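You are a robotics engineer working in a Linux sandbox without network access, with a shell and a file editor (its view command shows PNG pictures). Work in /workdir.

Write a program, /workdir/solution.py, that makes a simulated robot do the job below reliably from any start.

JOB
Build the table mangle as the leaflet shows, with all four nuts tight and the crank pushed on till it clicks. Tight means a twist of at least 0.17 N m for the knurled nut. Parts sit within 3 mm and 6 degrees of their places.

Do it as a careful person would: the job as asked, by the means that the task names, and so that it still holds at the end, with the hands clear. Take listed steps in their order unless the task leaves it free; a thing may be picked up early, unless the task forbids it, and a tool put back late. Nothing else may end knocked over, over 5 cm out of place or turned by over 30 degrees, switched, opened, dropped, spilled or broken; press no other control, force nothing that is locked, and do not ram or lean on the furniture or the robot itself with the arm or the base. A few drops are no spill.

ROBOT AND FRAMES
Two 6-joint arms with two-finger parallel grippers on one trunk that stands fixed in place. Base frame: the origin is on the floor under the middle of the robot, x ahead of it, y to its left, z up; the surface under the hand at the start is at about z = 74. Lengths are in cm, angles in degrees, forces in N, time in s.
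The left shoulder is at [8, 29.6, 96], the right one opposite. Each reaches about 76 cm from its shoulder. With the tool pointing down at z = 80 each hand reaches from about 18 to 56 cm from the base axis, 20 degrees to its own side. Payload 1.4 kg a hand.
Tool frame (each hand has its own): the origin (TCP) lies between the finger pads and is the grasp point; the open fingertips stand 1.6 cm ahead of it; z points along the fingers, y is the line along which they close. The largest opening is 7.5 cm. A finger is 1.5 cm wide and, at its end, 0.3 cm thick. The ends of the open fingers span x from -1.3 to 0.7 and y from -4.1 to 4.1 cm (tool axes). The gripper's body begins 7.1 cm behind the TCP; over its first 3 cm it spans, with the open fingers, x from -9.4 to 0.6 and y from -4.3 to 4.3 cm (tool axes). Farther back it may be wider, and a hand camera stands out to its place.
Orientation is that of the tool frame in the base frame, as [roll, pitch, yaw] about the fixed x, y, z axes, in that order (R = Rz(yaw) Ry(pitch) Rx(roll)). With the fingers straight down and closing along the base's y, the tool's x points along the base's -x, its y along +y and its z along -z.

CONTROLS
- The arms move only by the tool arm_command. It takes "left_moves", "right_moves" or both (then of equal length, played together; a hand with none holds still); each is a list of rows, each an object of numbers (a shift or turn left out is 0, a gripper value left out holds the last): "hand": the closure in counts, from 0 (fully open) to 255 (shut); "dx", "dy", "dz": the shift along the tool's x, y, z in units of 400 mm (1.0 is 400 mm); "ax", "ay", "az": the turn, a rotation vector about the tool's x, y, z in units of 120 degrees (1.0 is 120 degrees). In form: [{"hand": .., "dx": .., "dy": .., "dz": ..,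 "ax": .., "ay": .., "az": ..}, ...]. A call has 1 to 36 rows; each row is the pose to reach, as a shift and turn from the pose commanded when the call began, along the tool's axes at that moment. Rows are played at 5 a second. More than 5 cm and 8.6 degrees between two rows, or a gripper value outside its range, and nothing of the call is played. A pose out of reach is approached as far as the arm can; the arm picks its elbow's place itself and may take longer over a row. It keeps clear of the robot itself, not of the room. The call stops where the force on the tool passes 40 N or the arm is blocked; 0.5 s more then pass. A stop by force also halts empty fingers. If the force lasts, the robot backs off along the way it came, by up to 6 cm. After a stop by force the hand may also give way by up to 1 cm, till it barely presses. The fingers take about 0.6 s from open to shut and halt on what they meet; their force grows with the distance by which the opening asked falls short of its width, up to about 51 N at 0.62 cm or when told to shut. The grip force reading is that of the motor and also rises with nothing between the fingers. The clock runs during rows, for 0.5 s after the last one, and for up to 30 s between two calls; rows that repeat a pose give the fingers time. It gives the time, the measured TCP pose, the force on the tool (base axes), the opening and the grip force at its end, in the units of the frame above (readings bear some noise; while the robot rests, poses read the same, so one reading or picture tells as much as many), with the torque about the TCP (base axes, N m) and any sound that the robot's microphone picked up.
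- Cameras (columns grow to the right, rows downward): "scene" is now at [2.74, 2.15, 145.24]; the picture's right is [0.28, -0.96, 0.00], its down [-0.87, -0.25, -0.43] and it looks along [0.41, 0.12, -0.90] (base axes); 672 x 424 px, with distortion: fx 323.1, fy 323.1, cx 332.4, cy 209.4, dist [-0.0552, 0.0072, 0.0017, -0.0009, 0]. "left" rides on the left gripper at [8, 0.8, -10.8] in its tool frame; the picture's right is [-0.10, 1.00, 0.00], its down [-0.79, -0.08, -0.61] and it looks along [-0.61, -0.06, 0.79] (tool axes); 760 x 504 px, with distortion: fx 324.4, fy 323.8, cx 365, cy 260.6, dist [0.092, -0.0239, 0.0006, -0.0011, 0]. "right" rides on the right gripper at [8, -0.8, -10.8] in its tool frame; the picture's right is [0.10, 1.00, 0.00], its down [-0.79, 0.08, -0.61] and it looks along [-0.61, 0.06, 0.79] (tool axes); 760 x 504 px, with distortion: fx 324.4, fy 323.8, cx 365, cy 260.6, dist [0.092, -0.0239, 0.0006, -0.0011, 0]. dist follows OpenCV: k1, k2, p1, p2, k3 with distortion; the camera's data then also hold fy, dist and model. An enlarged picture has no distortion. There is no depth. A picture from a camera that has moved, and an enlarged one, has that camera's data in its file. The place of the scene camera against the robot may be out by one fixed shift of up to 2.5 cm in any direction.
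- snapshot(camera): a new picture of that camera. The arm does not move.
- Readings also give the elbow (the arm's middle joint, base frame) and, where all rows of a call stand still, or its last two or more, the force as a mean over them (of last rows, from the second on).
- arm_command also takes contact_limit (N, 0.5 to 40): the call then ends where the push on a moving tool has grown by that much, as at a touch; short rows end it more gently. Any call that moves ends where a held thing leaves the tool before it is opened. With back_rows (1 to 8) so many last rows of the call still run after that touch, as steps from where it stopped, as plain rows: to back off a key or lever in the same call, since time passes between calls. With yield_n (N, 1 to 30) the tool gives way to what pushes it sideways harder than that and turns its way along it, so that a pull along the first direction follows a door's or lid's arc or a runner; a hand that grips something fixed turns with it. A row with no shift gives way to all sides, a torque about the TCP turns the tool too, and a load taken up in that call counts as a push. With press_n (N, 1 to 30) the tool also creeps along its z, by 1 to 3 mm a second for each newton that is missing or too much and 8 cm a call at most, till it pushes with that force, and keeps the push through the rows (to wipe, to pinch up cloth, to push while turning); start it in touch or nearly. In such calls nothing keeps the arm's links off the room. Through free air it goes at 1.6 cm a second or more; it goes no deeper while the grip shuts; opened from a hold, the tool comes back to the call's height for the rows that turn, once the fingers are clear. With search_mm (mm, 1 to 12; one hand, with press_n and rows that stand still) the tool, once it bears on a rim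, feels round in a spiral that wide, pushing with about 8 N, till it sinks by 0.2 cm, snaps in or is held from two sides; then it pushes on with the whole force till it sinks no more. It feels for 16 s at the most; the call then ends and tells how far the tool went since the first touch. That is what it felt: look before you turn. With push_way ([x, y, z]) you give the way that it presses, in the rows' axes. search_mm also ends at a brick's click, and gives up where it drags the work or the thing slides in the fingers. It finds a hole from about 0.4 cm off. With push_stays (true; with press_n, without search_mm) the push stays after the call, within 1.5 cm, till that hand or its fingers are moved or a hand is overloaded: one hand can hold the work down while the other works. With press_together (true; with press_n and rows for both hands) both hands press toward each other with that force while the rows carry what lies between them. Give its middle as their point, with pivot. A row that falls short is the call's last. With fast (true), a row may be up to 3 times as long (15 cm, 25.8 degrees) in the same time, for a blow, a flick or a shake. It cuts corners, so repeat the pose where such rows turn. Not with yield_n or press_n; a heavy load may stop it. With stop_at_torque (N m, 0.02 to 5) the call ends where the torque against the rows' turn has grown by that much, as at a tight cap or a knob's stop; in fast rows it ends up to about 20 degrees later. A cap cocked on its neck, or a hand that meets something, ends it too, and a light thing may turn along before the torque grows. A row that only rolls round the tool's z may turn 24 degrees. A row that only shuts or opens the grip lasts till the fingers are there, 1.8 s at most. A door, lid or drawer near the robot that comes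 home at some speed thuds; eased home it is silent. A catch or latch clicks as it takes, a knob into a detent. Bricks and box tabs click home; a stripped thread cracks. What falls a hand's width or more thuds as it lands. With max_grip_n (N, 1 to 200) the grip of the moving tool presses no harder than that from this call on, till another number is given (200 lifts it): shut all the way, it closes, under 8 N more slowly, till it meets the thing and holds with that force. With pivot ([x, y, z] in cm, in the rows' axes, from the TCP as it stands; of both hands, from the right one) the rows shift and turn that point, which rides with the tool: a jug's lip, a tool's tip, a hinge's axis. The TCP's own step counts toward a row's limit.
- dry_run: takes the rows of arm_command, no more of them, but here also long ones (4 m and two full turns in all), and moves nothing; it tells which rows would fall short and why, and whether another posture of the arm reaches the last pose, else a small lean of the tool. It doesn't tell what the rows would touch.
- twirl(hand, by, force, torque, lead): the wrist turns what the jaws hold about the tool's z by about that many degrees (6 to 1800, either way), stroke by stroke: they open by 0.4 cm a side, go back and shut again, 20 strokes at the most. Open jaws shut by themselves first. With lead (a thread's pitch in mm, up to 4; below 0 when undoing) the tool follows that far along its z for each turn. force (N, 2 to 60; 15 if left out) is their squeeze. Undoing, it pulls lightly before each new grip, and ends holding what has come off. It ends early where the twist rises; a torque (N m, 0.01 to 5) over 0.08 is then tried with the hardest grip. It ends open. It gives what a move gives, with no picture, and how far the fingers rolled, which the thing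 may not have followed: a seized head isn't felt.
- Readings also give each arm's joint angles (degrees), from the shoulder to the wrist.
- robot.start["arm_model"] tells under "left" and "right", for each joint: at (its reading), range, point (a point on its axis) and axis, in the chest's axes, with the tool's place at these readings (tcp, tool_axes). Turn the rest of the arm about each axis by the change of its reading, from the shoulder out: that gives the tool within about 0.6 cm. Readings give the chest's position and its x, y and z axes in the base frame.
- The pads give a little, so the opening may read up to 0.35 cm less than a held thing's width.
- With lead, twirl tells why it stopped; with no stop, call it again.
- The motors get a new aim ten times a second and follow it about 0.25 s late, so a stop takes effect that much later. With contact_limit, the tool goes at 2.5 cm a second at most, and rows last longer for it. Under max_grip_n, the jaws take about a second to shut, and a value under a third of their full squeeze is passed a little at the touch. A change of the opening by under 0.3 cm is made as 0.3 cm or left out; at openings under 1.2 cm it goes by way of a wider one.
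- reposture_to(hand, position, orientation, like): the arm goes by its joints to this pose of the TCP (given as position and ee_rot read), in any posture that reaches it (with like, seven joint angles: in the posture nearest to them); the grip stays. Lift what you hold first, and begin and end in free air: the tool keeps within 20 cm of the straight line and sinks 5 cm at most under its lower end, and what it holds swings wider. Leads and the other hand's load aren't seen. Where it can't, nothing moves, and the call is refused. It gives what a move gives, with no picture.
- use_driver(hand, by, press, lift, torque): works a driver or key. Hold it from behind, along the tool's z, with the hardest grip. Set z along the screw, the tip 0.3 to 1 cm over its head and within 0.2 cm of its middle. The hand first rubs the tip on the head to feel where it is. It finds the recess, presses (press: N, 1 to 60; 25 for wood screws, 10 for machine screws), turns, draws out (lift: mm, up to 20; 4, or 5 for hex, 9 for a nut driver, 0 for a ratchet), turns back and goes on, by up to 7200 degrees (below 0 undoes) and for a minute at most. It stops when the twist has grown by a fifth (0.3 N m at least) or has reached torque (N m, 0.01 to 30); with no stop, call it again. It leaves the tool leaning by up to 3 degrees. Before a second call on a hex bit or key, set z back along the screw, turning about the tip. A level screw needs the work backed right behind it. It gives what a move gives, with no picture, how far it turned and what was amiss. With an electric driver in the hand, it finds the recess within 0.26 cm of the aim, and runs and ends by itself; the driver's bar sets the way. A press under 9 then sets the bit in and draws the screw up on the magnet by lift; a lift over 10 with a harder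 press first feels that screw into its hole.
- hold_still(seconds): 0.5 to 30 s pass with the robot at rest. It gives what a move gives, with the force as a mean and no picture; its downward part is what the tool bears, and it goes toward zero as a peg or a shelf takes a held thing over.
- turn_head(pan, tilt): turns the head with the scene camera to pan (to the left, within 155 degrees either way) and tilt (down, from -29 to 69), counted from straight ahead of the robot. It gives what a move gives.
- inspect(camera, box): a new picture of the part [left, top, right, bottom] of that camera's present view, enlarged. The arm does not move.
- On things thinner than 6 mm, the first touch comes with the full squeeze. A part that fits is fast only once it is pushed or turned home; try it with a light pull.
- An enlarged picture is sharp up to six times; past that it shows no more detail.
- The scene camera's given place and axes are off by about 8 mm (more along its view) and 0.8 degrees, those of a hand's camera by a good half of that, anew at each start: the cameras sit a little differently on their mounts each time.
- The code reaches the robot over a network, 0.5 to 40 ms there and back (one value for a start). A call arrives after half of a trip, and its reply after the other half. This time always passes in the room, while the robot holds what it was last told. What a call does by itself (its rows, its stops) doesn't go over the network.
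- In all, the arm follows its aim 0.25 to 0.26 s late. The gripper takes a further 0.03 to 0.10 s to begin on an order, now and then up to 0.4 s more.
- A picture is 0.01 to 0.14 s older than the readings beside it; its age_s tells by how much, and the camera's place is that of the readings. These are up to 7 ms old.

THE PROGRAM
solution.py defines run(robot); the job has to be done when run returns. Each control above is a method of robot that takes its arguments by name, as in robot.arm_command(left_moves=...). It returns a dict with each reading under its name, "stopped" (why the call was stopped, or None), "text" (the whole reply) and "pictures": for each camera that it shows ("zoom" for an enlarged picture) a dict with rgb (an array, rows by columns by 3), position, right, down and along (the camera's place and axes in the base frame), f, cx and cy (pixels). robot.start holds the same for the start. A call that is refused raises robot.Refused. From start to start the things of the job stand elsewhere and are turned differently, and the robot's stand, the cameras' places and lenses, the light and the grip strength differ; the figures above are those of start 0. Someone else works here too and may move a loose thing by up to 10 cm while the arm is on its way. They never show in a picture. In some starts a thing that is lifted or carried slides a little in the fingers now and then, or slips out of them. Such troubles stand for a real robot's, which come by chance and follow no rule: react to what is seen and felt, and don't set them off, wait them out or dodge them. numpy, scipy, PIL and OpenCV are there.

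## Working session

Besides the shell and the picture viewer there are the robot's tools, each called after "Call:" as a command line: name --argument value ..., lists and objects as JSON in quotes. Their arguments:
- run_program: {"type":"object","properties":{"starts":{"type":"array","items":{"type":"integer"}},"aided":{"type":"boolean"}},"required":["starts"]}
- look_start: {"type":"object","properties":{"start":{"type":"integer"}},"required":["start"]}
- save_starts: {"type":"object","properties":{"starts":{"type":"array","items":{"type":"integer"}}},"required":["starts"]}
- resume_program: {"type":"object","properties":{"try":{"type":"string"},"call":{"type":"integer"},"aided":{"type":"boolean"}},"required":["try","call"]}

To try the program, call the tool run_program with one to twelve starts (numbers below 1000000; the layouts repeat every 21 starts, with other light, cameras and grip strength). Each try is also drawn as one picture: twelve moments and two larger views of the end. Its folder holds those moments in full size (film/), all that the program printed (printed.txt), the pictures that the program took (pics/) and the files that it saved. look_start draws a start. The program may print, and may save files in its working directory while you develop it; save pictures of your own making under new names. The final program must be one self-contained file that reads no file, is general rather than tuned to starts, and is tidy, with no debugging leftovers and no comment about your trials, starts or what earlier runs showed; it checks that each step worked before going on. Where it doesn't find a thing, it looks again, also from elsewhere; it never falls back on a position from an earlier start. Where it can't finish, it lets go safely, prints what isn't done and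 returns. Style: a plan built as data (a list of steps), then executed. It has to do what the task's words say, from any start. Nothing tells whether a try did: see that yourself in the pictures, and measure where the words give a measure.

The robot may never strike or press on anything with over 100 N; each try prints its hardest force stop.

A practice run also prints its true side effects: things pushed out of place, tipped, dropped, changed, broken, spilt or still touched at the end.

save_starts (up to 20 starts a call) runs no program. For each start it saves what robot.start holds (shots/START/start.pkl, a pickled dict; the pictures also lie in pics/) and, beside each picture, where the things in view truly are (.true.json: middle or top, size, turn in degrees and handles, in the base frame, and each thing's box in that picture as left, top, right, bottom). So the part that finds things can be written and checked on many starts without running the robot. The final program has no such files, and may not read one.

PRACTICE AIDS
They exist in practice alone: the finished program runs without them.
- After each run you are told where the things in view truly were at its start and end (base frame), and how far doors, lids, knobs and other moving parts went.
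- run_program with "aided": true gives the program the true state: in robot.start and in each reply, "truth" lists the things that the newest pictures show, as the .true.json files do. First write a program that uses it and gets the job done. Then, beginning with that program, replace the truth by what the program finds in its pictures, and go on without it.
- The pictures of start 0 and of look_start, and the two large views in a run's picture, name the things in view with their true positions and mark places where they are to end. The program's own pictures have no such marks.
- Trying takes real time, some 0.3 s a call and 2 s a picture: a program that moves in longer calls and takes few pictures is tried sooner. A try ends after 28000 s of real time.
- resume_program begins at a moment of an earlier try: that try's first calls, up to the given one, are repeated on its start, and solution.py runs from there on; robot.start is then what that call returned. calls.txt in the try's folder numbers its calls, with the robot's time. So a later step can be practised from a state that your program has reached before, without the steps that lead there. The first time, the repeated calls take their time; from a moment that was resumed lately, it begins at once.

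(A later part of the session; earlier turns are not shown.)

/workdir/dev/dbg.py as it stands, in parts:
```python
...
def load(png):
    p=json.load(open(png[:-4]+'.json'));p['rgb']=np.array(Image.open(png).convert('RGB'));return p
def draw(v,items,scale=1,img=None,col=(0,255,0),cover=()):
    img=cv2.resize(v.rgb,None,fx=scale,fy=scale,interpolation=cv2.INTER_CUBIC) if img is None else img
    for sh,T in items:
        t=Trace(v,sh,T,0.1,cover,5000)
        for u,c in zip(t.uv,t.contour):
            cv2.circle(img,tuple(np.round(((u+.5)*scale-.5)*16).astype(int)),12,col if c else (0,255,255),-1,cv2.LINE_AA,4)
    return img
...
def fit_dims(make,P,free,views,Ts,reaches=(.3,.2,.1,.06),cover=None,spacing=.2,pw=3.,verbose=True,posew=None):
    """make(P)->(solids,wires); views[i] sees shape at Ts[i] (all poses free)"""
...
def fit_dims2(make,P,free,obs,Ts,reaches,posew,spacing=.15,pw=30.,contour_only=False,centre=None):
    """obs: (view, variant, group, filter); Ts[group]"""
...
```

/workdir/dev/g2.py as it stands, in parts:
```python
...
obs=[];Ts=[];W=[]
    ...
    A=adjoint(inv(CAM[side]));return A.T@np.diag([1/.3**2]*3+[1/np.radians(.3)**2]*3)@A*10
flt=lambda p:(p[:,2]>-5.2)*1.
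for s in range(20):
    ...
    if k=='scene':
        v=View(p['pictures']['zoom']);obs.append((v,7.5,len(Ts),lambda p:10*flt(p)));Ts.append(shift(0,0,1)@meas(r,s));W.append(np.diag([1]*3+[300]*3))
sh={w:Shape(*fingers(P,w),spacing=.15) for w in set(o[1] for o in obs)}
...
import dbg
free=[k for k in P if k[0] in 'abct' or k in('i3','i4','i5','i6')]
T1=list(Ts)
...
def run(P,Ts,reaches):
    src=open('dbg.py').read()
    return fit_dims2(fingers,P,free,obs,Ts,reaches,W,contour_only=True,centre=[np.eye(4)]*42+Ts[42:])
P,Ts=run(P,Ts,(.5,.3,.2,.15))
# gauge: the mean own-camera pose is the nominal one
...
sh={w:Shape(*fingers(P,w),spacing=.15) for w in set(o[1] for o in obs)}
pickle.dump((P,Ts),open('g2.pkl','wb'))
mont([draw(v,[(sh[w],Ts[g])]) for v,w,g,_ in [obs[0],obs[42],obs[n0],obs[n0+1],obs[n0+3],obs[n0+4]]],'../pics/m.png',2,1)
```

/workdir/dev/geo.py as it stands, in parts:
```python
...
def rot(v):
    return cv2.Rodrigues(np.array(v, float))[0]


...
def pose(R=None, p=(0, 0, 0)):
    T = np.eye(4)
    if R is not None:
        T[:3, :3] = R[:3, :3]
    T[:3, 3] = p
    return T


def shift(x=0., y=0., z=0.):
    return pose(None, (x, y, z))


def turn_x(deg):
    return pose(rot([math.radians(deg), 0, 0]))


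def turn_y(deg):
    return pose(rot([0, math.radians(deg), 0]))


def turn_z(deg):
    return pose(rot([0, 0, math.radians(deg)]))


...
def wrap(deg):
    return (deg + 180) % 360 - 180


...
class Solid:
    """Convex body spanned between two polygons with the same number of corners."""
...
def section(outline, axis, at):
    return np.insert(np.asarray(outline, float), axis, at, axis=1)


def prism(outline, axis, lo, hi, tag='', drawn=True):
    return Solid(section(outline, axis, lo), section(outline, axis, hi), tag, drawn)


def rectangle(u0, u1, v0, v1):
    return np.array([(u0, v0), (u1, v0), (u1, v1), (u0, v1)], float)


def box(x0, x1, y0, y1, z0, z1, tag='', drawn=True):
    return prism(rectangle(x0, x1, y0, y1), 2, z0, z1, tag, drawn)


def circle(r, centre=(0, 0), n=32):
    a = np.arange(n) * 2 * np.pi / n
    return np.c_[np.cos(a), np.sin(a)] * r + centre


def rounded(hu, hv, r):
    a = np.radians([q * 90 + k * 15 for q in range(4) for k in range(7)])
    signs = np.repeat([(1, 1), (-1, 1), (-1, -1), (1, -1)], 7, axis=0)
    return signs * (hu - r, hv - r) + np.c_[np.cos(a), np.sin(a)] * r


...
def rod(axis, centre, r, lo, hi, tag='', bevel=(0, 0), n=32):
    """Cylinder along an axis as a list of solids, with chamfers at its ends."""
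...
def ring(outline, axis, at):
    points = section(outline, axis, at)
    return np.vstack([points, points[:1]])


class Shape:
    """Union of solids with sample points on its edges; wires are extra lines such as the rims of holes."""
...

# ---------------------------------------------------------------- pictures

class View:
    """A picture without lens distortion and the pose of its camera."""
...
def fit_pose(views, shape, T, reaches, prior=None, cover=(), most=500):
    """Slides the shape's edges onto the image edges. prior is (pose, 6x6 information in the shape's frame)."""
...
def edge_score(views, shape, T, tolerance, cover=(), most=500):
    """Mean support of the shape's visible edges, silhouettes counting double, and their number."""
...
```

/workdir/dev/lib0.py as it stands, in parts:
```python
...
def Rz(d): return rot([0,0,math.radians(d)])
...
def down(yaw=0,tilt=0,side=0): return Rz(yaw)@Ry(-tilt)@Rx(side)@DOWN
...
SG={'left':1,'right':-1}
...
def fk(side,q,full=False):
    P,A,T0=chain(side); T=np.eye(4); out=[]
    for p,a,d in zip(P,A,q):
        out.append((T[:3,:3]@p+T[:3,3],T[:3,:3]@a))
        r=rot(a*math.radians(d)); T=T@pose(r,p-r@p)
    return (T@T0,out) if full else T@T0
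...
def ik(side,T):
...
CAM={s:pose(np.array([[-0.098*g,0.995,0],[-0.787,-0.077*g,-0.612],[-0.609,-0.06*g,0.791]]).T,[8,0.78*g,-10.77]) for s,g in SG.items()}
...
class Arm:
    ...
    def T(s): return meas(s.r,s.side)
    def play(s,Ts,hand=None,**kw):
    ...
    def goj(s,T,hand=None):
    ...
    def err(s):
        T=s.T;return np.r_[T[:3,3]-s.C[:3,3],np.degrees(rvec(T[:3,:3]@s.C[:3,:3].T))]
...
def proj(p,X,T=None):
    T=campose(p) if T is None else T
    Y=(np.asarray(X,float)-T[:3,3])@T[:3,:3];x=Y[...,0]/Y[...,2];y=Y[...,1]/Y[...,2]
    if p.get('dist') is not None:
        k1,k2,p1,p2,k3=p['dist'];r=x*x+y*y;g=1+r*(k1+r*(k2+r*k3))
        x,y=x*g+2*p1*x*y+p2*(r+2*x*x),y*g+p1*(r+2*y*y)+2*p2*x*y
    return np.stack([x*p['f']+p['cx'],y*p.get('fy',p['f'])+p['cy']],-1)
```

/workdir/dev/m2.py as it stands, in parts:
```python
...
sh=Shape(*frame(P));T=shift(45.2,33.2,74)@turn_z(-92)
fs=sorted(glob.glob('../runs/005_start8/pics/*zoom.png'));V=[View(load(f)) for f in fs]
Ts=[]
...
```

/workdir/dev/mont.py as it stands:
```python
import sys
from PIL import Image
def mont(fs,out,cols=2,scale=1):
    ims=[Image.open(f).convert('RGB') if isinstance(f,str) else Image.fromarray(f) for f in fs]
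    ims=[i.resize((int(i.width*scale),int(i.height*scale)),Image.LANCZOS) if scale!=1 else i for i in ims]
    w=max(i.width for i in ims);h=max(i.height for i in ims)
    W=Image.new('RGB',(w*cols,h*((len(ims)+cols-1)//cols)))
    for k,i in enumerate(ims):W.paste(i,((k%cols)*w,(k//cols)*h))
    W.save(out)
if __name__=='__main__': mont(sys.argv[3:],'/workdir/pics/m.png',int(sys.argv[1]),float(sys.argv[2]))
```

View /workdir/pics/m.png

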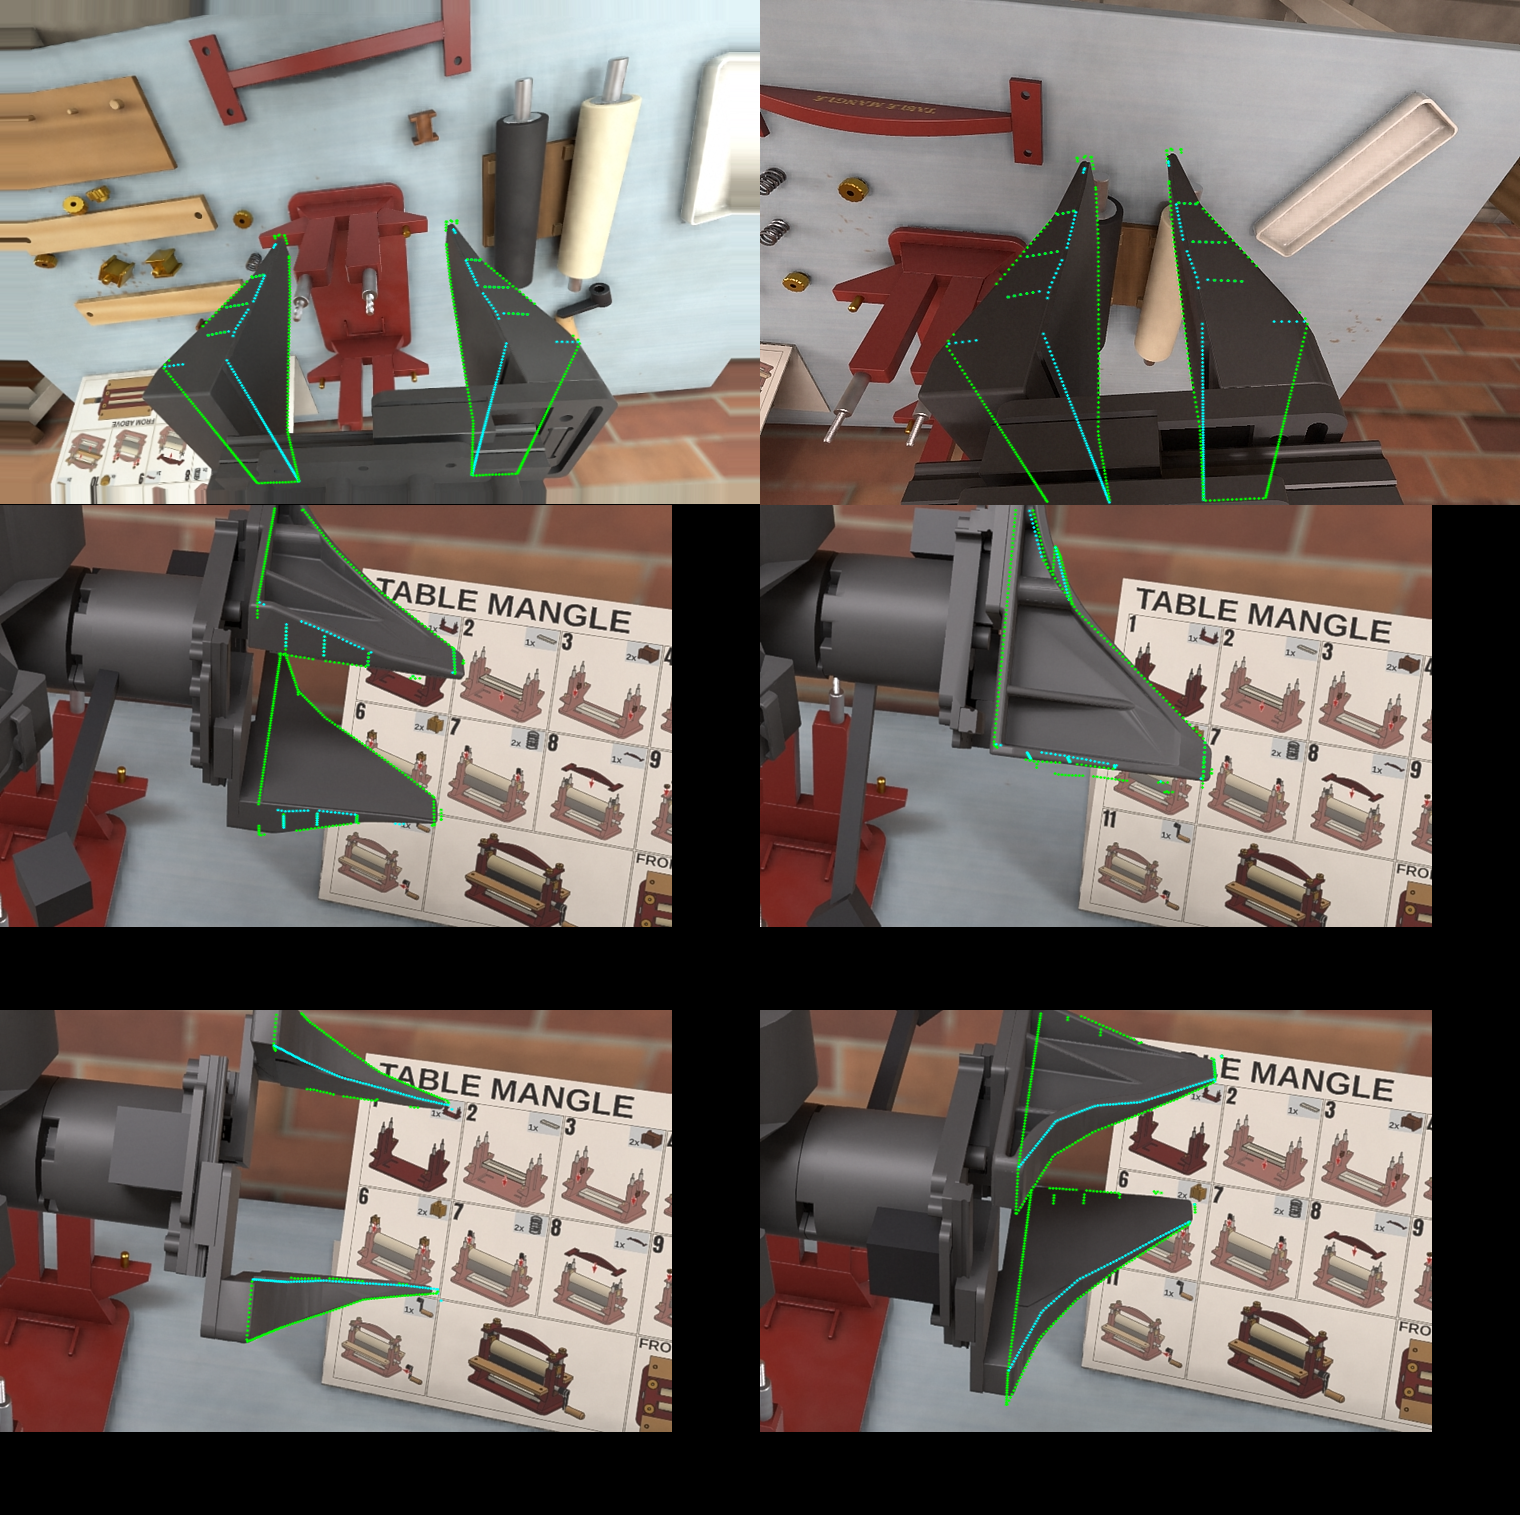

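```bash
cd /workdir/dev; python3 - <<'EOF'
s=open('g2.py').read()
a=s.index('Z=[');b=s.index('obs=[];')
s=s[:a]+'''Z=[1.35,0.5,-.5,-1.5,-2.3,-3.2,-4.3,-5.2]
P={'zt':1.6,'ti':.15}
for i,(a,b,t,ii) in enumerate(zip([.7]*8,[-.45,-1.2,-2.1,-3.0,-3.7,-4.5,-6,-8.3],[.2,.32,.5,.72,1.,1.45,1.95,2.35],[0,0,0,0,.03,.1,.25,.35])):
    P[f'a{i}']=a;P[f'b{i}']=b;P[f't{i}']=t;P[f'i{i}']=ii
def fingers(P,w):
    S=[]
    for s in (1,-1):
        rows=[(P['zt'],P['b0']+.3,P['a0']-P['ti'],0,P['t0']-.05)]+[(z,P[f'b{i}'],P[f'a{i}'],P[f'i{i}'],P[f't{i}']) for i,z in enumerate(Z)]
        sec=[section(rectangle(b,a,s*(w/2+i),s*(w/2+t)),2,z) for z,b,a,i,t in rows]
        S+=[Solid(a,b) for a,b in zip(sec,sec[1:])]
    return S,[]
'''+s[b:]
s=s.replace("flt=lambda p:(p[:,2]>-5.2)*1.","flt=lambda p:(p[:,2]>-5.1)*((p[:,0]>-3)|(p[:,2]>-3))*1.\nflt2=lambda p:(p[:,2]>-5.1)*10.")
s=s.replace("lambda p:10*flt(p)","flt2")
s=s.replace("if k[0] in 'abct' or k in('i3','i4','i5','i6')","if k[0] in 'abz' or k in('i4','i5','i6','i7') or k[0]=='t' and k!='ti'")
s=s.replace("return fit_dims2(fingers,P,free,obs,Ts,reaches,W,","return fit_dims2(fingers,P,free,obs,Ts,reaches,W,pw=3000,")
s=s.replace("(.5,.3,.2,.15))","(.3,.2,.15,.1,.1))")
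s=s.replace("mont([draw(v,[(sh[w],Ts[g])]) for v,w,g,_ in [obs[0],obs[42],obs[n0],obs[n0+1],obs[n0+3],obs[n0+4]]],'../pics/m.png',2,1)",
"ims=[draw(v,[(sh[w],Ts[g])],2) for v,w,g,_ in [obs[1],obs[42],obs[n0],obs[n0+1]]];mont([ims[0][380:800,480:1100],ims[1][260:680,380:1000],ims[2][250:670,380:1000],ims[3][200:620,380:1000]],'../pics/m.png',2,1)")
open('g2.py','w').write(s)
EOF
rm ../pics/m.png; time python3 g2.py
```

```text
zt=1.370(0.002) a0=0.629(0.005) b0=-0.388(0.007) t0=0.252(0.003) a1=0.676(0.006) b1=-1.186(0.006) t1=0.389(0.003) a2=0.640(0.006) b2=-2.044(0.006) t2=0.578(0.003) a3=0.617(0.006) b3=-2.850(0.006) t3=0.812(0.003) a4=0.658(0.006) b4=-3.710(0.007) t4=1.125(0.004) i4=0.144(0.002) a5=0.632(0.006) b5=-4.440(0.007) t5=1.525(0.004) i5=0.153(0.003) a6=0.637(0.006) b6=-5.913(0.008) t6=1.982(0.004) i6=0.254(0.004) a7=0.645(0.007) b7=-8.202(0.014) t7=2.336(0.007) i7=0.285(0.007)
mean [ 0.03 -0.05  0.05] [ 0.02 -0.01  0.01]
[0.06 0.01 0.05 0.02 0.01 0.01] [ 0.05  0.1  -0.11  0.01  0.03  0.01] [0.24 0.24 0.46 0.09 0.12 0.21]
real	0m35.861s
user	0m38.279s
sys	0m0.417s
```

View /workdir/pics/m.png

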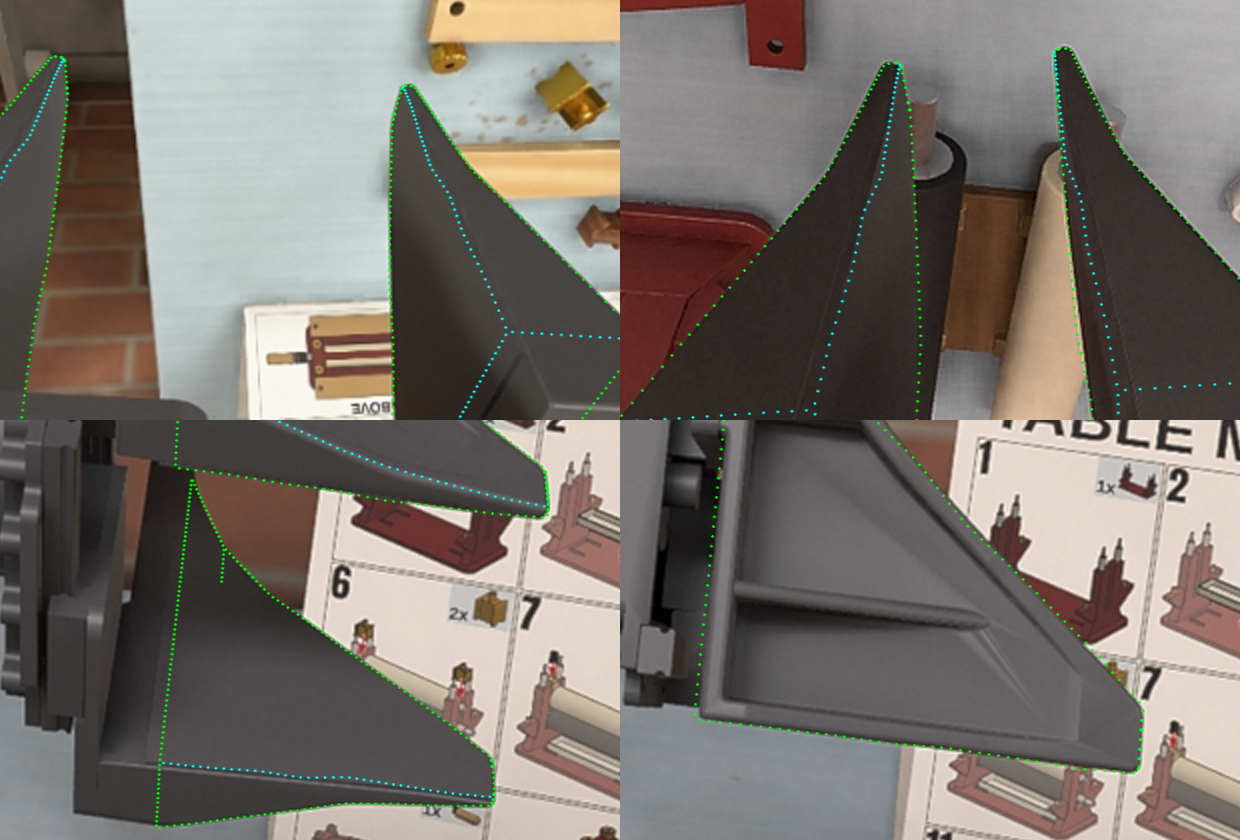

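```bash
cd /workdir/dev
cat > p1.py <<'EOF'
from dbg import *
out=pickle.load(open('../runs/006_start8/out.pkl','rb'))
V=[View(r['pictures']['zoom']) for n,s,r in out]
def seat(P,x0,x1,w,flat,face,sg):
    # block with a round seat in the face at height `face`
    r,d=P['sr'],P['sd'];hw=math.sqrt(r*r-(r-d)**2);ys=np.linspace(-hw,hw,7);zs=face-sg*(np.sqrt(r*r-ys**2)-(r-d))
    ys=np.r_[-w,ys,w];zs=np.r_[face,zs,face]
    return [prism([(ys[i],flat),(ys[i+1],flat),(ys[i+1],zs[i+1]),(ys[i],zs[i])],0,x0,x1) for i in range(8)]
def wood(P):
    h=P['h'];return seat(P,-P['fi'],P['fi'],P['cw'],0,h,1)+seat(P,P['fi'],P['fo'],P['fw'],0,h,1)+seat(P,-P['fo'],-P['fi'],P['fw'],0,h,1),[]
def brass(P):
    h=P['h'];return seat(P,-P['fi'],P['fi'],P['cw'],h,0,-1)+seat(P,P['fi'],P['fo'],P['fw'],h,0,-1)+seat(P,-P['fo'],-P['fi'],P['fw'],h,0,-1)+rod(2,(0,0),P['pr'],h,4.2,'',(0,P['pb'])),[]
def nut(P): return rod(2,(0,0),P['cr'],0,P['ch'])+rod(2,(0,0),P['r'],P['ch'],1.6),[ring(circle(P['hr']),2,1.6)]
def board(P): return [box(-13.8,13.8,-2.4,2.4,0,1.2)],[ring(circle(P['hr'],(s*P['hx'],P['hy'])),2,1.2) for s in(1,-1)]
def rail(P):
    S=[box(s*P['px'],s*13.8,-4.1,4.1,0,P['ph']) for s in(1,-1)];xs=np.linspace(-P['px'],P['px'],17)
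    top=P['e']+(3.8-P['e'])*(1-(xs/P['px'])**2)+P['q']*(1-(xs/P['px'])**2)*(xs/P['px'])**2
    S.append(prism(np.r_[np.c_[xs,top],[(P['px'],0),(-P['px'],0)]],1,-P['t'],P['t']))
    return S,[ring(circle(P['hr'],(a*P['hx'],b*P['hy'])),2,P['ph']) for a in(1,-1) for b in(1,-1)]
def pan(P):
    return [Solid(section(rounded(10-P['d'],2.75-P['d'],P['r']),2,0),section(rounded(10,2.75,P['r']),2,2))],[ring(rounded(10-P['w'],2.75-P['w'],P['r']-P['w']),2,2)]
def roller(P):
    return rod(0,(0,0),P['R'],-P['L'],P['L'],'',(P['b'],P['b']))+rod(0,(0,0),P['r'],-P['L'],-14.4,'',(0,.12))+rod(0,(0,0),P['r'],P['L'],P['s'])+rod(0,(0,0),P['r2'],P['s'],17.2,'',(0,.12)),[ring(circle(P['w']),0,s*P['L']) for s in(1,-1)]
def search(v,shp,T,r,n=3):
    best=[]
    for a in np.linspace(-r,r,2*n+1):
        for b in np.linspace(-r,r,2*n+1):
            U=pose(None,v.T[:3,:3]@[a,b,0])@T;U=fit_pose([v],shp,U,(.5,.3,.15),prior=(U,np.diag([1.]*3+[500]*3)))[0];best.append((edge_score([v],shp,U,.05)[0],U))
    b=max(best,key=lambda x:x[0]);print('  score %.2f'%b[0],end='');return b[1]
def do(make,P,free,vs,T,r=1.5,reaches=(.25,.15,.1,.06),sp=.08):
    sh=Shape(*make(P),spacing=sp);Ts=[search(v,sh,T[i] if isinstance(T,list) else T,r) for i,v in enumerate(vs)]
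    P,Ts=fit_dims(make,P,free,vs,Ts,reaches,spacing=sp,posew=np.array([.3]*3+[300]*3),pw=30);sh=Shape(*make(P),spacing=sp*1.5)
    return [draw(v,[(sh,U)]) for v,U in zip(vs,Ts)]
if __name__=='__main__':
    ims=[]
    P=dict(h=2.2,fi=1.1,fo=1.5,fw=1.4,cw=.85,sr=.85,sd=.4)
    ims+=do(wood,P,['fi','cw','sr','sd'],V[:2],shift(29.1,-24.4,74)@turn_z(-44))[:1]
    P=dict(h=3.0,fi=1.1,fo=1.5,fw=1.4,cw=.85,sr=.85,sd=.4,pr=.5,pb=.12)
    ims+=do(brass,P,['h','fi','cw','sr','sd','pr','pb','fw'],V[3:7],shift(41.4,-24,74)@turn_z(152))[::3]
    ims+=do(nut,dict(cr=.8,ch=.5,r=1.17,hr=.3),['ch','r','hr'],V[9:10],shift(55,-6.9,74))
    ims+=do(board,dict(hr=.45,hx=12.6,hy=0),['hr','hx','hy'],V[11:14],shift(40.3,-2.7,74)@turn_z(90),sp=.15)[:1]
    ims+=do(pan,dict(d=.2,r=.7,w=.2),['d','r','w'],V[14:15],shift(35.7,79.3,74)@turn_z(-73),sp=.2)
    V5=[View(load(f)) for f in sorted(glob.glob('../runs/005_start8/pics/*zoom.png'))]
    ims+=do(rail,dict(px=11.4,ph=.8,e=1.2,q=0,t=.6,hr=.38,hx=12.6,hy=2.9),['px','ph','e','q','t','hr','hx','hy'],[V5[1],V5[4],V5[5],V[27],V[28]],shift(29.1,29.9,74)@turn_z(-87),2,sp=.2)[::3]
    ims+=do(roller,dict(R=2.5,L=10.8,b=.2,r=.8,s=15.2,r2=.6,w=1.7),['L','b','r','s','r2','w'],[V[16],V[17],V[19],V[22],V5[3]],shift(42.4-1.4,53.1,77.4),2,sp=.2)[1:2]
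    mont(ims,'../pics/m.png',3,.72)
EOF
rm ../pics/m.png; time python3 p1.py
```

```text
  score 0.28  score 0.69fi=1.108(0.011) cw=0.792(0.008) sr=0.834(0.038) sd=0.386(0.038)
  score 0.74  score 0.77  score 0.75  score 0.69h=3.064(0.002) fi=1.100(0.002) cw=0.824(0.001) sr=0.823(0.014) sd=0.342(0.005) pr=0.485(0.001) pb=0.001(0.002) fw=1.401(0.001)
  score 0.70ch=0.627(0.008) r=1.265(0.006) hr=0.247(0.008)
  score 0.64  score 0.69  score 0.81hr=0.440(0.012) hx=12.478(0.017) hy=-0.021(0.018)
  score 0.42d=0.041(0.009) r=0.760(0.029) w=0.005(0.007)
  score 0.47  score 0.37  score 0.47  score 0.51  score 0.53px=11.269(0.006) ph=0.725(0.012) e=0.865(0.016) q=-0.190(0.045) t=0.721(0.002) hr=0.346(0.009) hx=12.541(0.013) hy=2.907(0.012)
  score 0.49  score 0.64  score 0.56  score 0.78  score 0.77L=10.704(0.010) b=0.149(0.007) r=0.797(0.002) s=15.104(0.012) r2=0.598(0.003) w=1.818(0.010)
real	0m19.748s
user	0m21.295s
sys	0m0.626s
```

View /workdir/pics/m.png

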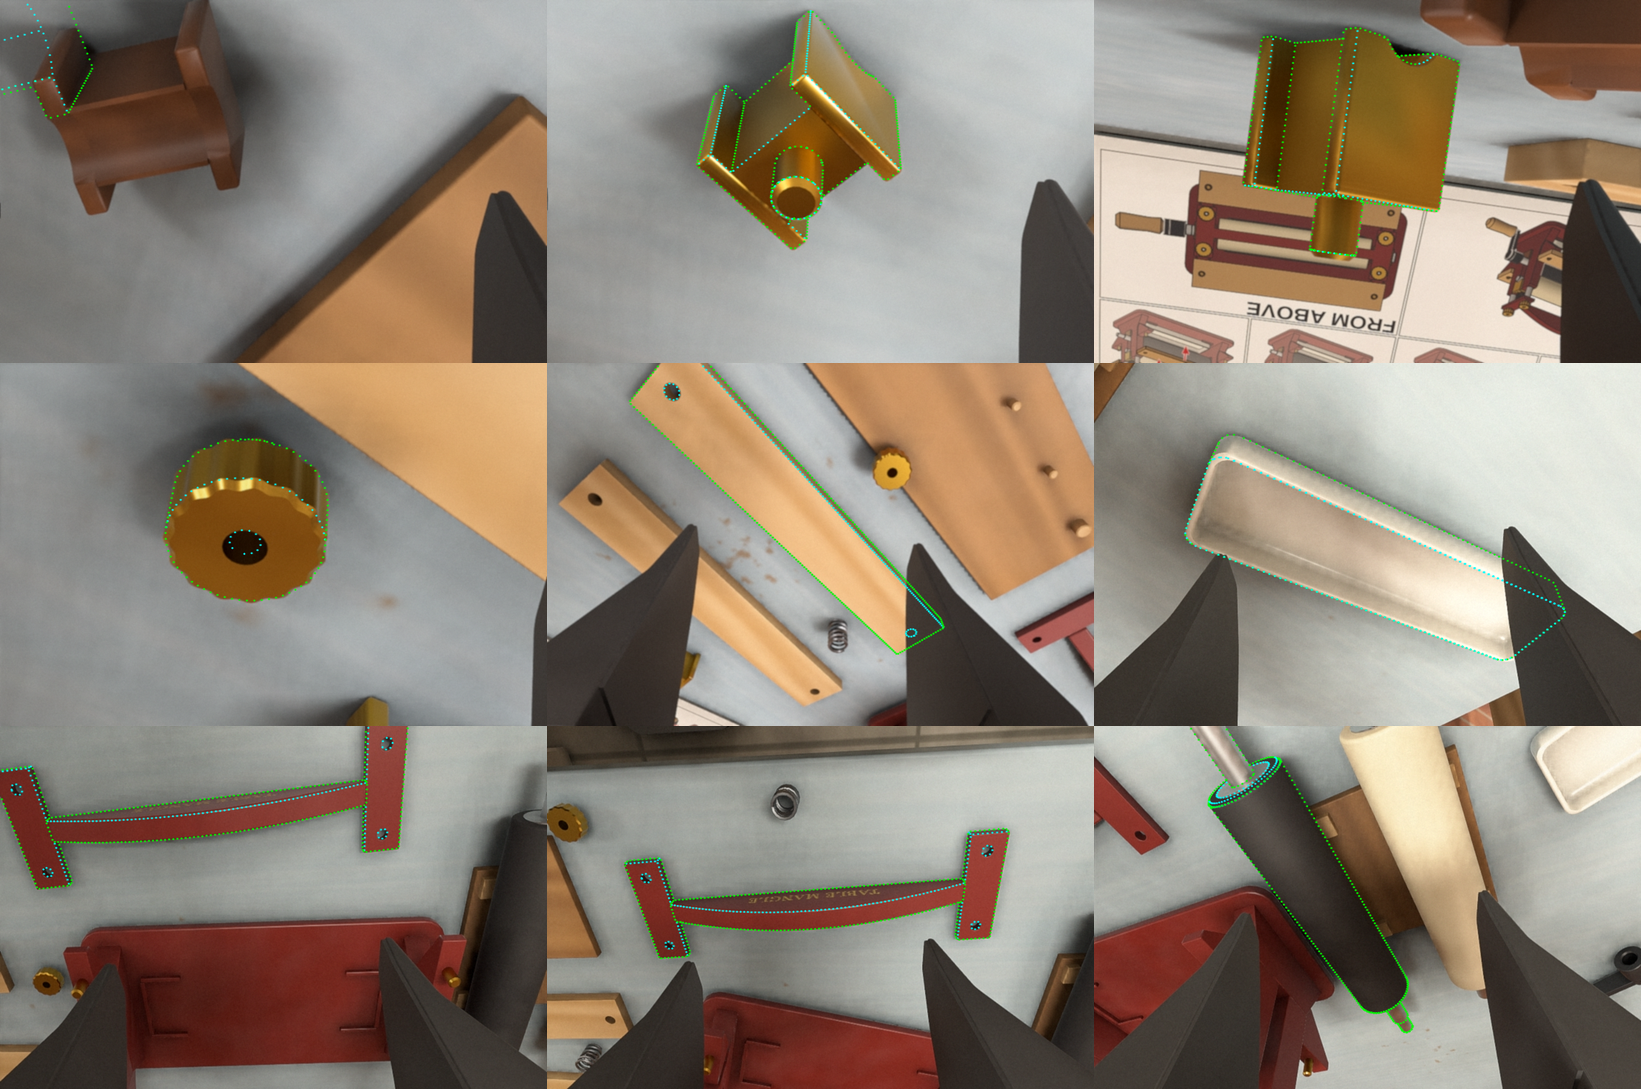

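```bash
cd /workdir/dev; cat > kin.py <<'EOF'
from geo import *

# ---------------------------------------------------------------- the arms

SIDES = {'left': 1, 'right': -1}
RANGES = np.array([[-148, 173], [-88, 118], [2, 175], [-88, 88], [2, 178], [-118, 118]], float)
UPPER_ARM, FOREARM, WRIST = 26.4, math.hypot(24.5, 6), 7.4
TOOL_DOWN = pose(np.diag([-1., 1, -1]))
FULL_OPENING, TIP = 7.5, 1.55
# Cross sections of a finger: z, back edge x, inner and outer y counted from the pad.
FINGER = [(1.47, -0.1, 0, 0.2), (1.45, -0.39, 0, 0.25), (0.6, -1.19, 0, 0.39), (-0.4, -2.04, 0, 0.58),
          (-1.4, -2.87, 0, 0.81), (-2.2, -3.66, 0.1, 1.12), (-3.1, -4.5, 0.15, 1.52), (-4.2, -5.91, 0.25, 1.98),
          (-5.1, -8.2, 0.29, 2.34)]
FINGER_FRONT = 0.64


def foot(side):
    """Where the arm's first axis stands, at the shoulder's height."""
    return np.array([6., 30 * SIDES[side], 96])


def tool(yaw=0., lean=0., roll=0., at=(0, 0, 0)):
    """Tool pose: fingers down, leaned forward about the closing line, rolled sideways, then yawed."""
    return shift(*at) @ turn_z(yaw) @ turn_y(-lean) @ turn_x(roll) @ TOOL_DOWN


def links(side, q):
    """Pose of the tool, and the point and axis of every joint, for joint angles in degrees."""
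    s = SIDES[side]
    points = foot(side) + np.array([[0, 0, 0], [2, 0, 0], [2, 0, 26.4], [-4, 0, 50.9], [-4, 0, 58.3], [-4, 0, 58.3]])
    axes = np.array([[0, 0, -s], [0, 1, 0], [0, 1, 0], [0, 1, 0], [-s, 0, 0], [0, 1, 0]], float)
    R, p = np.eye(3), np.zeros(3)
    for k in range(6):
        step = rot(axes[k] * math.radians(q[k]))
        here, moved = R @ points[k] + p, R @ (points[k] - step @ points[k]) + p
        points[k], axes[k] = here, R @ axes[k]
        R, p = R @ step, moved
    return pose(R, p) @ pose(np.array([[1., 0, 0], [0, 0, -s], [0, s, 0]]), (6.4, 13.37 * s, 154.3)), points, axes


def solve_joints(side, T):
    """Joint angles for tool poses (any leading shape), and the room left to the nearest limit in degrees."""
    s = SIDES[side]
    x, z = T[..., :3, 0], T[..., :3, 2]
    wrist = T[..., :3, 3] - 16.63 * z - 4.4 * x - foot(side)
    azimuth = np.arctan2(wrist[..., 1], wrist[..., 0])
    out = np.stack([np.cos(azimuth), np.sin(azimuth), 0 * azimuth], -1)
    across = np.stack([-np.sin(azimuth), np.cos(azimuth), 0 * azimuth], -1)
    pitch = np.arctan2((z * out).sum(-1), z[..., 2])
    r = np.hypot(wrist[..., 0], wrist[..., 1]) - 2 - WRIST * np.sin(pitch)
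    h = wrist[..., 2] - WRIST * np.cos(pitch)
    span = np.hypot(r, h)
    bend = np.arccos(np.clip((span ** 2 - UPPER_ARM ** 2 - FOREARM ** 2) / (2 * UPPER_ARM * FOREARM), -1, 1))
    q2 = np.arctan2(r, h) - np.arctan2(FOREARM * np.sin(bend), UPPER_ARM + FOREARM * np.cos(bend))
    q3 = bend + math.atan2(6, 24.5)
    x0 = out * np.cos(pitch)[..., None] - np.sin(pitch)[..., None] * (0, 0, 1)
    q6 = -s * np.arctan2((np.cross(x0, x) * z).sum(-1), (x0 * x).sum(-1))
    q5 = np.arccos(np.clip(-s * (z * across).sum(-1), -1, 1))
    q = wrap(np.degrees(np.stack([-s * azimuth, q2, q3, pitch - q2 - q3, q5, q6], -1)))
    room = np.minimum(q - RANGES[:, 0], RANGES[:, 1] - q).min(-1)
    return q, np.minimum(room, 8 * (UPPER_ARM + FOREARM - span))


def fingers(opening):
    solids = []
    for s in (1, -1):
        cuts = [section(rectangle(back, FINGER_FRONT, s * (opening / 2 + inner), s * (opening / 2 + outer)), 2, z)
                for z, back, inner, outer in FINGER]
        solids += [Solid(a, b, 'finger') for a, b in zip(cuts, cuts[1:])]
        solids.append(box(-9.4, 0.64, s * (opening / 2 + 0.3), s * (opening / 2 + 2.5), -6.6, -5.1, drawn=False))
    solids.append(box(-9.4, 0.64, -4.3, 4.3, -8.6, -5.9, drawn=False))
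    return solids
EOF
cat > parts0.py <<'EOF'
from geo import *
from m1 import frame
FP=dict(bw=7.45,br=2,bh=.85,cx=12.5,ct=.98,fw=6.2,fh=5,po=4,pi=.87,ph=15.65,oc=.45,oc2=.3,ic=.7,ic2=.25,sy=2.9,sr=.65,sh=18.75,tr=.29,tb=.1,kb=3.1,kh=7.8,ke=.6,kt=.8,qy=7,qr=.37,qh=9.3,qb=.1,gx=10.15,g0=7.05,gy=2.88,gh=.4)
EOF
cat > t2.py <<'EOF'
from kin import *
import lib0
rng=np.random.default_rng(0)
for side in SIDES:
    for k in range(3):
        q=rng.uniform(RANGES[:,0],RANGES[:,1])*[.5,.5,.7,1,1,1]+[0,20,10,0,0,0];T=links(side,q)[0];print(np.abs(T-lib0.fk(side,q)).max(),np.abs(solve_joints(side,T)[0]-q).max())
EOF
python3 t2.py; cd ..; cat > solution.py <<'EOF'
import sys,os; sys.path.insert(0,'/workdir/dev')
from lib0 import *
import kin
def run(robot):
    log=open('log.txt','w')
    def P(*a): print(*a,file=log,flush=True)
    L=Arm(robot,'left');R=Arm(robot,'right');A={'left':L,'right':R}
    out=[];rng=np.random.default_rng(1)
    F=[t for t in robot.start['truth'] if t['name']=='mangle frame'][0];X=np.array(F['centre'])
    def park(a):
        s=SG[a.side];a.goj(pose(down(100*s,20),np.array([6,30*s,104])+Rz(100*s)@[25,0,0]))
    for a in (L,R): a.goj(pose(down(0,25),a.C[:3,3]*[1,1,0]+[0,0,106]))
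    pts=np.array([[0,4,1.6],[0,-4,1.6],[-9.4,6,-5],[-9.4,-6,-5],[9,0,-10],[-10,0,-20]])
    def ok(side,T):
        W=pts@T[:3,:3].T+T[:3,3];d=np.linalg.norm(W[:,:2]-X[:2],axis=1)
        return (W[:,2]>np.where((d<23)|(W[:,0]>55),100,88)).all() and W[:,0].max()<66
    park(R)
    for side,a in A.items():
        for h in (170,0):
            a.play([a.C]*3,hand=h);out.append(('cal',side,a.r,robot.inspect(camera=side,box=[130,150,600,462])))
        n=0
        while n<(26 if side=='left' else 14):
            T=pose(down(rng.uniform(-150,150),rng.uniform(-20,40),rng.uniform(-35,35)))
            d=rng.uniform(24,50 if side=='left' else 60);T[:3,3]=X-(T@CAM[side]@[rng.uniform(-.3,.3)*d,rng.uniform(-.4,-.05)*d,d,1])[:3]
            q,m=ik(side,T)
            if m<7 or not ok(side,T):continue
            q0=ik(side,a.C)[0]
            if not all(ok(side,fk(side,q0+(q-q0)*k/12)) for k in range(1,12)):continue
            a.goj(T);n+=1
            for rep in range(3 if n%6==0 else 1):
                if rep: a.goj(fk(side,q+4*(-1)**rep));a.goj(T)
                u=proj(robot.start['pictures'][side],X,a.T@CAM[side]);h=min(300,324*21/d);u[0]=np.clip(u[0],h,760-h);u[1]=np.clip(u[1],h*.663,504-h*.663)
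                out.append(('frame',side,a.r,robot.inspect(camera=side,box=[int(u[0]-h),int(u[1]-h*.663),int(u[0]+h),int(u[1]+h*.663)])));P(side,q,a.err())
        if side=='left':
            a.goj(pose(down(0,25),[28,30,106]));park(L);R.goj(pose(down(0,25),[28,-30,106]))
    pickle.dump(out,open('out.pkl','wb'))
EOF
```

```text
4.263256414560601e-14 180.00000000001228
6.394884621840902e-14 2.2737367544323206e-13
5.684341886080802e-14 1.3500311979441904e-13
2.842170943040401e-14 1.1084466677857563e-12
2.842170943040401e-14 1.1368683772161603e-13
4.263256414560601e-14 2.3447910280083306e-13
```

Call:
run_program --starts '[7,11,28]' --aided true

```text
start 7: the program ran to its end; ended at 133 s after 134 calls; force stops 0; side effects: none; picture: runs/010_start7/film.png
truly, at the start (base frame, cm): mangle frame middle [46.8, 14.6, 84.7], turned 167.0 degrees; drip pan middle [32.2, 58.0, 75.0], turned 18.0 degrees; drive roller middle [47.1, 35.9, 77.4], turned 92.0 degrees; top roller middle [45.4, 44.5, 77.4], turned -88.0 degrees; wooden bearing middle [54.7, -5.0, 75.1], turned -40.0 degrees; brass bearing middle [41.8, -10.4, 76.1], turned -25.0 degrees; coil spring middle [38.3, -29.7, 75.3], turned -132.0 degrees; feed board middle [34.5, -17.0, 74.6], turned -90.0 degrees; wooden bearing middle [43.0, -22.3, 75.1], turned -94.0 degrees; brass bearing middle [21.4, -23.9, 77.0], turned -59.0 degrees; coil spring middle [22.8, -36.2, 75.3], turned -87.0 degrees; feed board middle [48.5, -17.0, 74.6], turned -90.0 degrees; top rail middle [23.1, 26.4, 75.9], turned 87.0 degrees; knurled nut middle [18.7, 2.3, 74.8], turned 40.0 degrees; knurled nut middle [34.7, -44.5, 74.8], turned -56.0 degrees; knurled nut middle [42.9, -31.6, 74.8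], turned 108.0 degrees
truly, at the end (base frame, cm): mangle frame middle [46.8, 14.6, 84.7], turned 167.0 degrees; drip pan middle [32.2, 58.0, 75.0], turned 18.0 degrees; drive roller middle [47.1, 35.9, 77.4], turned 92.0 degrees; top roller middle [45.4, 44.5, 77.4], turned -88.0 degrees; wooden bearing middle [54.7, -5.0, 75.1], turned -40.0 degrees; brass bearing middle [41.8, -10.4, 76.1], turned -25.0 degrees; coil spring middle [38.3, -29.7, 75.3], turned -132.0 degrees; feed board middle [34.5, -17.0, 74.6], turned -90.0 degrees; wooden bearing middle [43.0, -22.3, 75.1], turned -94.0 degrees; feed board middle [48.5, -17.0, 74.6], turned -90.0 degrees; top rail middle [23.1, 26.4, 75.9], turned 87.0 degrees; knurled nut middle [18.7, 2.3, 74.8], turned 40.0 degrees; knurled nut middle [42.9, -31.6, 74.8], turned 108.0 degrees; crank middle [51.8, 56.1, 75.3], turned -76.0 degrees; wide peg board middle [23.5, -17.0, 74.9], turned -90.0 degrees

start 11: the program ran to its end; ended at 130 s after 132 calls; force stops 0; side effects: none; picture: runs/010_start11/film.png
truly, at the start (base frame, cm): mangle frame middle [52.1, 17.6, 84.7], turned -88.0 degrees; drip pan middle [38.5, 64.3, 75.0], turned -37.0 degrees; drive roller middle [43.6, 38.0, 77.4], turned 87.0 degrees; top roller middle [42.7, 46.8, 77.4], turned -94.0 degrees; wooden bearing middle [39.6, -35.2, 75.1], turned 80.0 degrees; brass bearing middle [38.3, -39.9, 76.1], turned -179.0 degrees; coil spring middle [30.1, -38.4, 75.3], turned -162.0 degrees; feed board middle [44.5, -17.0, 74.6], turned -90.0 degrees; wooden bearing middle [63.4, -8.6, 75.1], turned -145.0 degrees; brass bearing middle [61.3, -2.6, 76.1], turned 162.0 degrees; coil spring middle [34.9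, -9.2, 76.2], turned -32.0 degrees; feed board middle [58.4, -32.5, 74.6], turned -104.0 degrees; top rail middle [32.9, 16.2, 75.9], turned -89.0 degrees; knurled nut middle [29.3, -23.3, 75.7], turned 129.0 degrees; knurled nut middle [34.0, -23.4, 75.7], turned 49.0 degrees; knurled nut middle [44.4, -35.0, 74.8], turned -5.0 degrees
truly, at the end (base frame, cm): mangle frame middle [52.1, 17.6, 84.7], turned -88.0 degrees; drip pan middle [38.5, 64.3, 75.0], turned -37.0 degrees; drive roller middle [43.6, 38.0, 77.4], turned 87.0 degrees; top roller middle [42.7, 46.8, 77.4], turned -94.0 degrees; wooden bearing middle [39.6, -35.2, 75.1], turned 80.0 degrees; brass bearing middle [38.3, -39.9, 76.1], turned -179.0 degrees; feed board middle [44.5, -17.0, 74.6], turned -90.0 degrees; wooden bearing middle [63.4, -8.6, 75.1], turned -145.0 degrees; brass bearing middle [61.3, -2.6, 76.1], turned 162.0 degrees; coil spring middle [34.9, -9.2, 76.2], turned -32.0 degrees; feed board middle [58.4, -32.5, 74.6], turned -104.0 degrees; top rail middle [32.9, 16.2, 75.9], turned -89.0 degrees; knurled nut middle [29.3, -23.3, 75.7], turned 129.0 degrees; knurled nut middle [34.0, -23.4, 75.7], turned 49.0 degrees; knurled nut middle [44.4, -35.0, 74.8], turned -5.0 degrees; knurled nut middle [57.2, -11.9, 74.8], turned 40.0 degrees

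start 28: the program ran to its end; ended at 134 s after 134 calls; force stops 0; side effects: none; picture: runs/010_start28/film.png
truly, at the start (base frame, cm): mangle frame middle [46.8, 14.6, 84.7], turned 167.0 degrees; drip pan middle [32.2, 58.0, 75.0], turned 18.0 degrees; drive roller middle [47.1, 35.9, 77.4], turned 92.0 degrees; top roller middle [45.4, 44.5, 77.4], turned -88.0 degrees; wooden bearing middle [54.7, -4.9, 75.1], turned -40.0 degrees; brass bearing middle [41.8, -10.3, 76.1], turned -25.0 degrees; coil spring middle [38.3, -29.6, 75.3], turned -132.0 degrees; feed board middle [34.5, -17.0, 74.6], turned -90.0 degrees; wooden bearing middle [43.0, -22.3, 75.1], turned -94.0 degrees; brass bearing middle [21.5, -23.9, 77.0], turned -59.0 degrees; coil spring middle [22.8, -36.1, 75.3], turned -87.0 degrees; feed board middle [48.5, -17.0, 74.6], turned -90.0 degrees; top rail middle [23.1, 26.4, 75.9], turned 87.0 degrees; knurled nut middle [18.7, 2.3, 74.8], turned 40.0 degrees; knurled nut middle [34.7, -44.5, 74.8], turned -55.0 degrees; knurled nut middle [42.9, -31.6, 74.8], turned 108.0 degrees
truly, at the end (base frame, cm): mangle frame middle [46.8, 14.6, 84.7], turned 167.0 degrees; drip pan middle [32.2, 58.0, 75.0], turned 18.0 degrees; drive roller middle [47.1, 35.9, 77.4], turned 92.0 degrees; top roller middle [45.4, 44.5, 77.4], turned -88.0 degrees; wooden bearing middle [54.7, -4.9, 75.1], turned -40.0 degrees; brass bearing middle [41.8, -10.3, 76.1], turned -25.0 degrees; coil spring middle [38.3, -29.6, 75.3], turned -132.0 degrees; feed board middle [34.5, -17.0, 74.6], turned -90.0 degrees; wooden bearing middle [43.0, -22.3, 75.1], turned -94.0 degrees; feed board middle [48.5, -17.0, 74.6], turned -90.0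 degrees; top rail middle [23.1, 26.4, 75.9], turned 87.0 degrees; knurled nut middle [18.7, 2.3, 74.8], turned 40.0 degrees; knurled nut middle [34.7, -44.5, 74.8], turned -55.0 degrees; knurled nut middle [42.9, -31.6, 74.8], turned 108.0 degrees; crank middle [51.8, 56.1, 75.3], turned -76.0 degrees; wide peg board middle [23.5, -17.0, 74.9], turned -90.0 degrees
```

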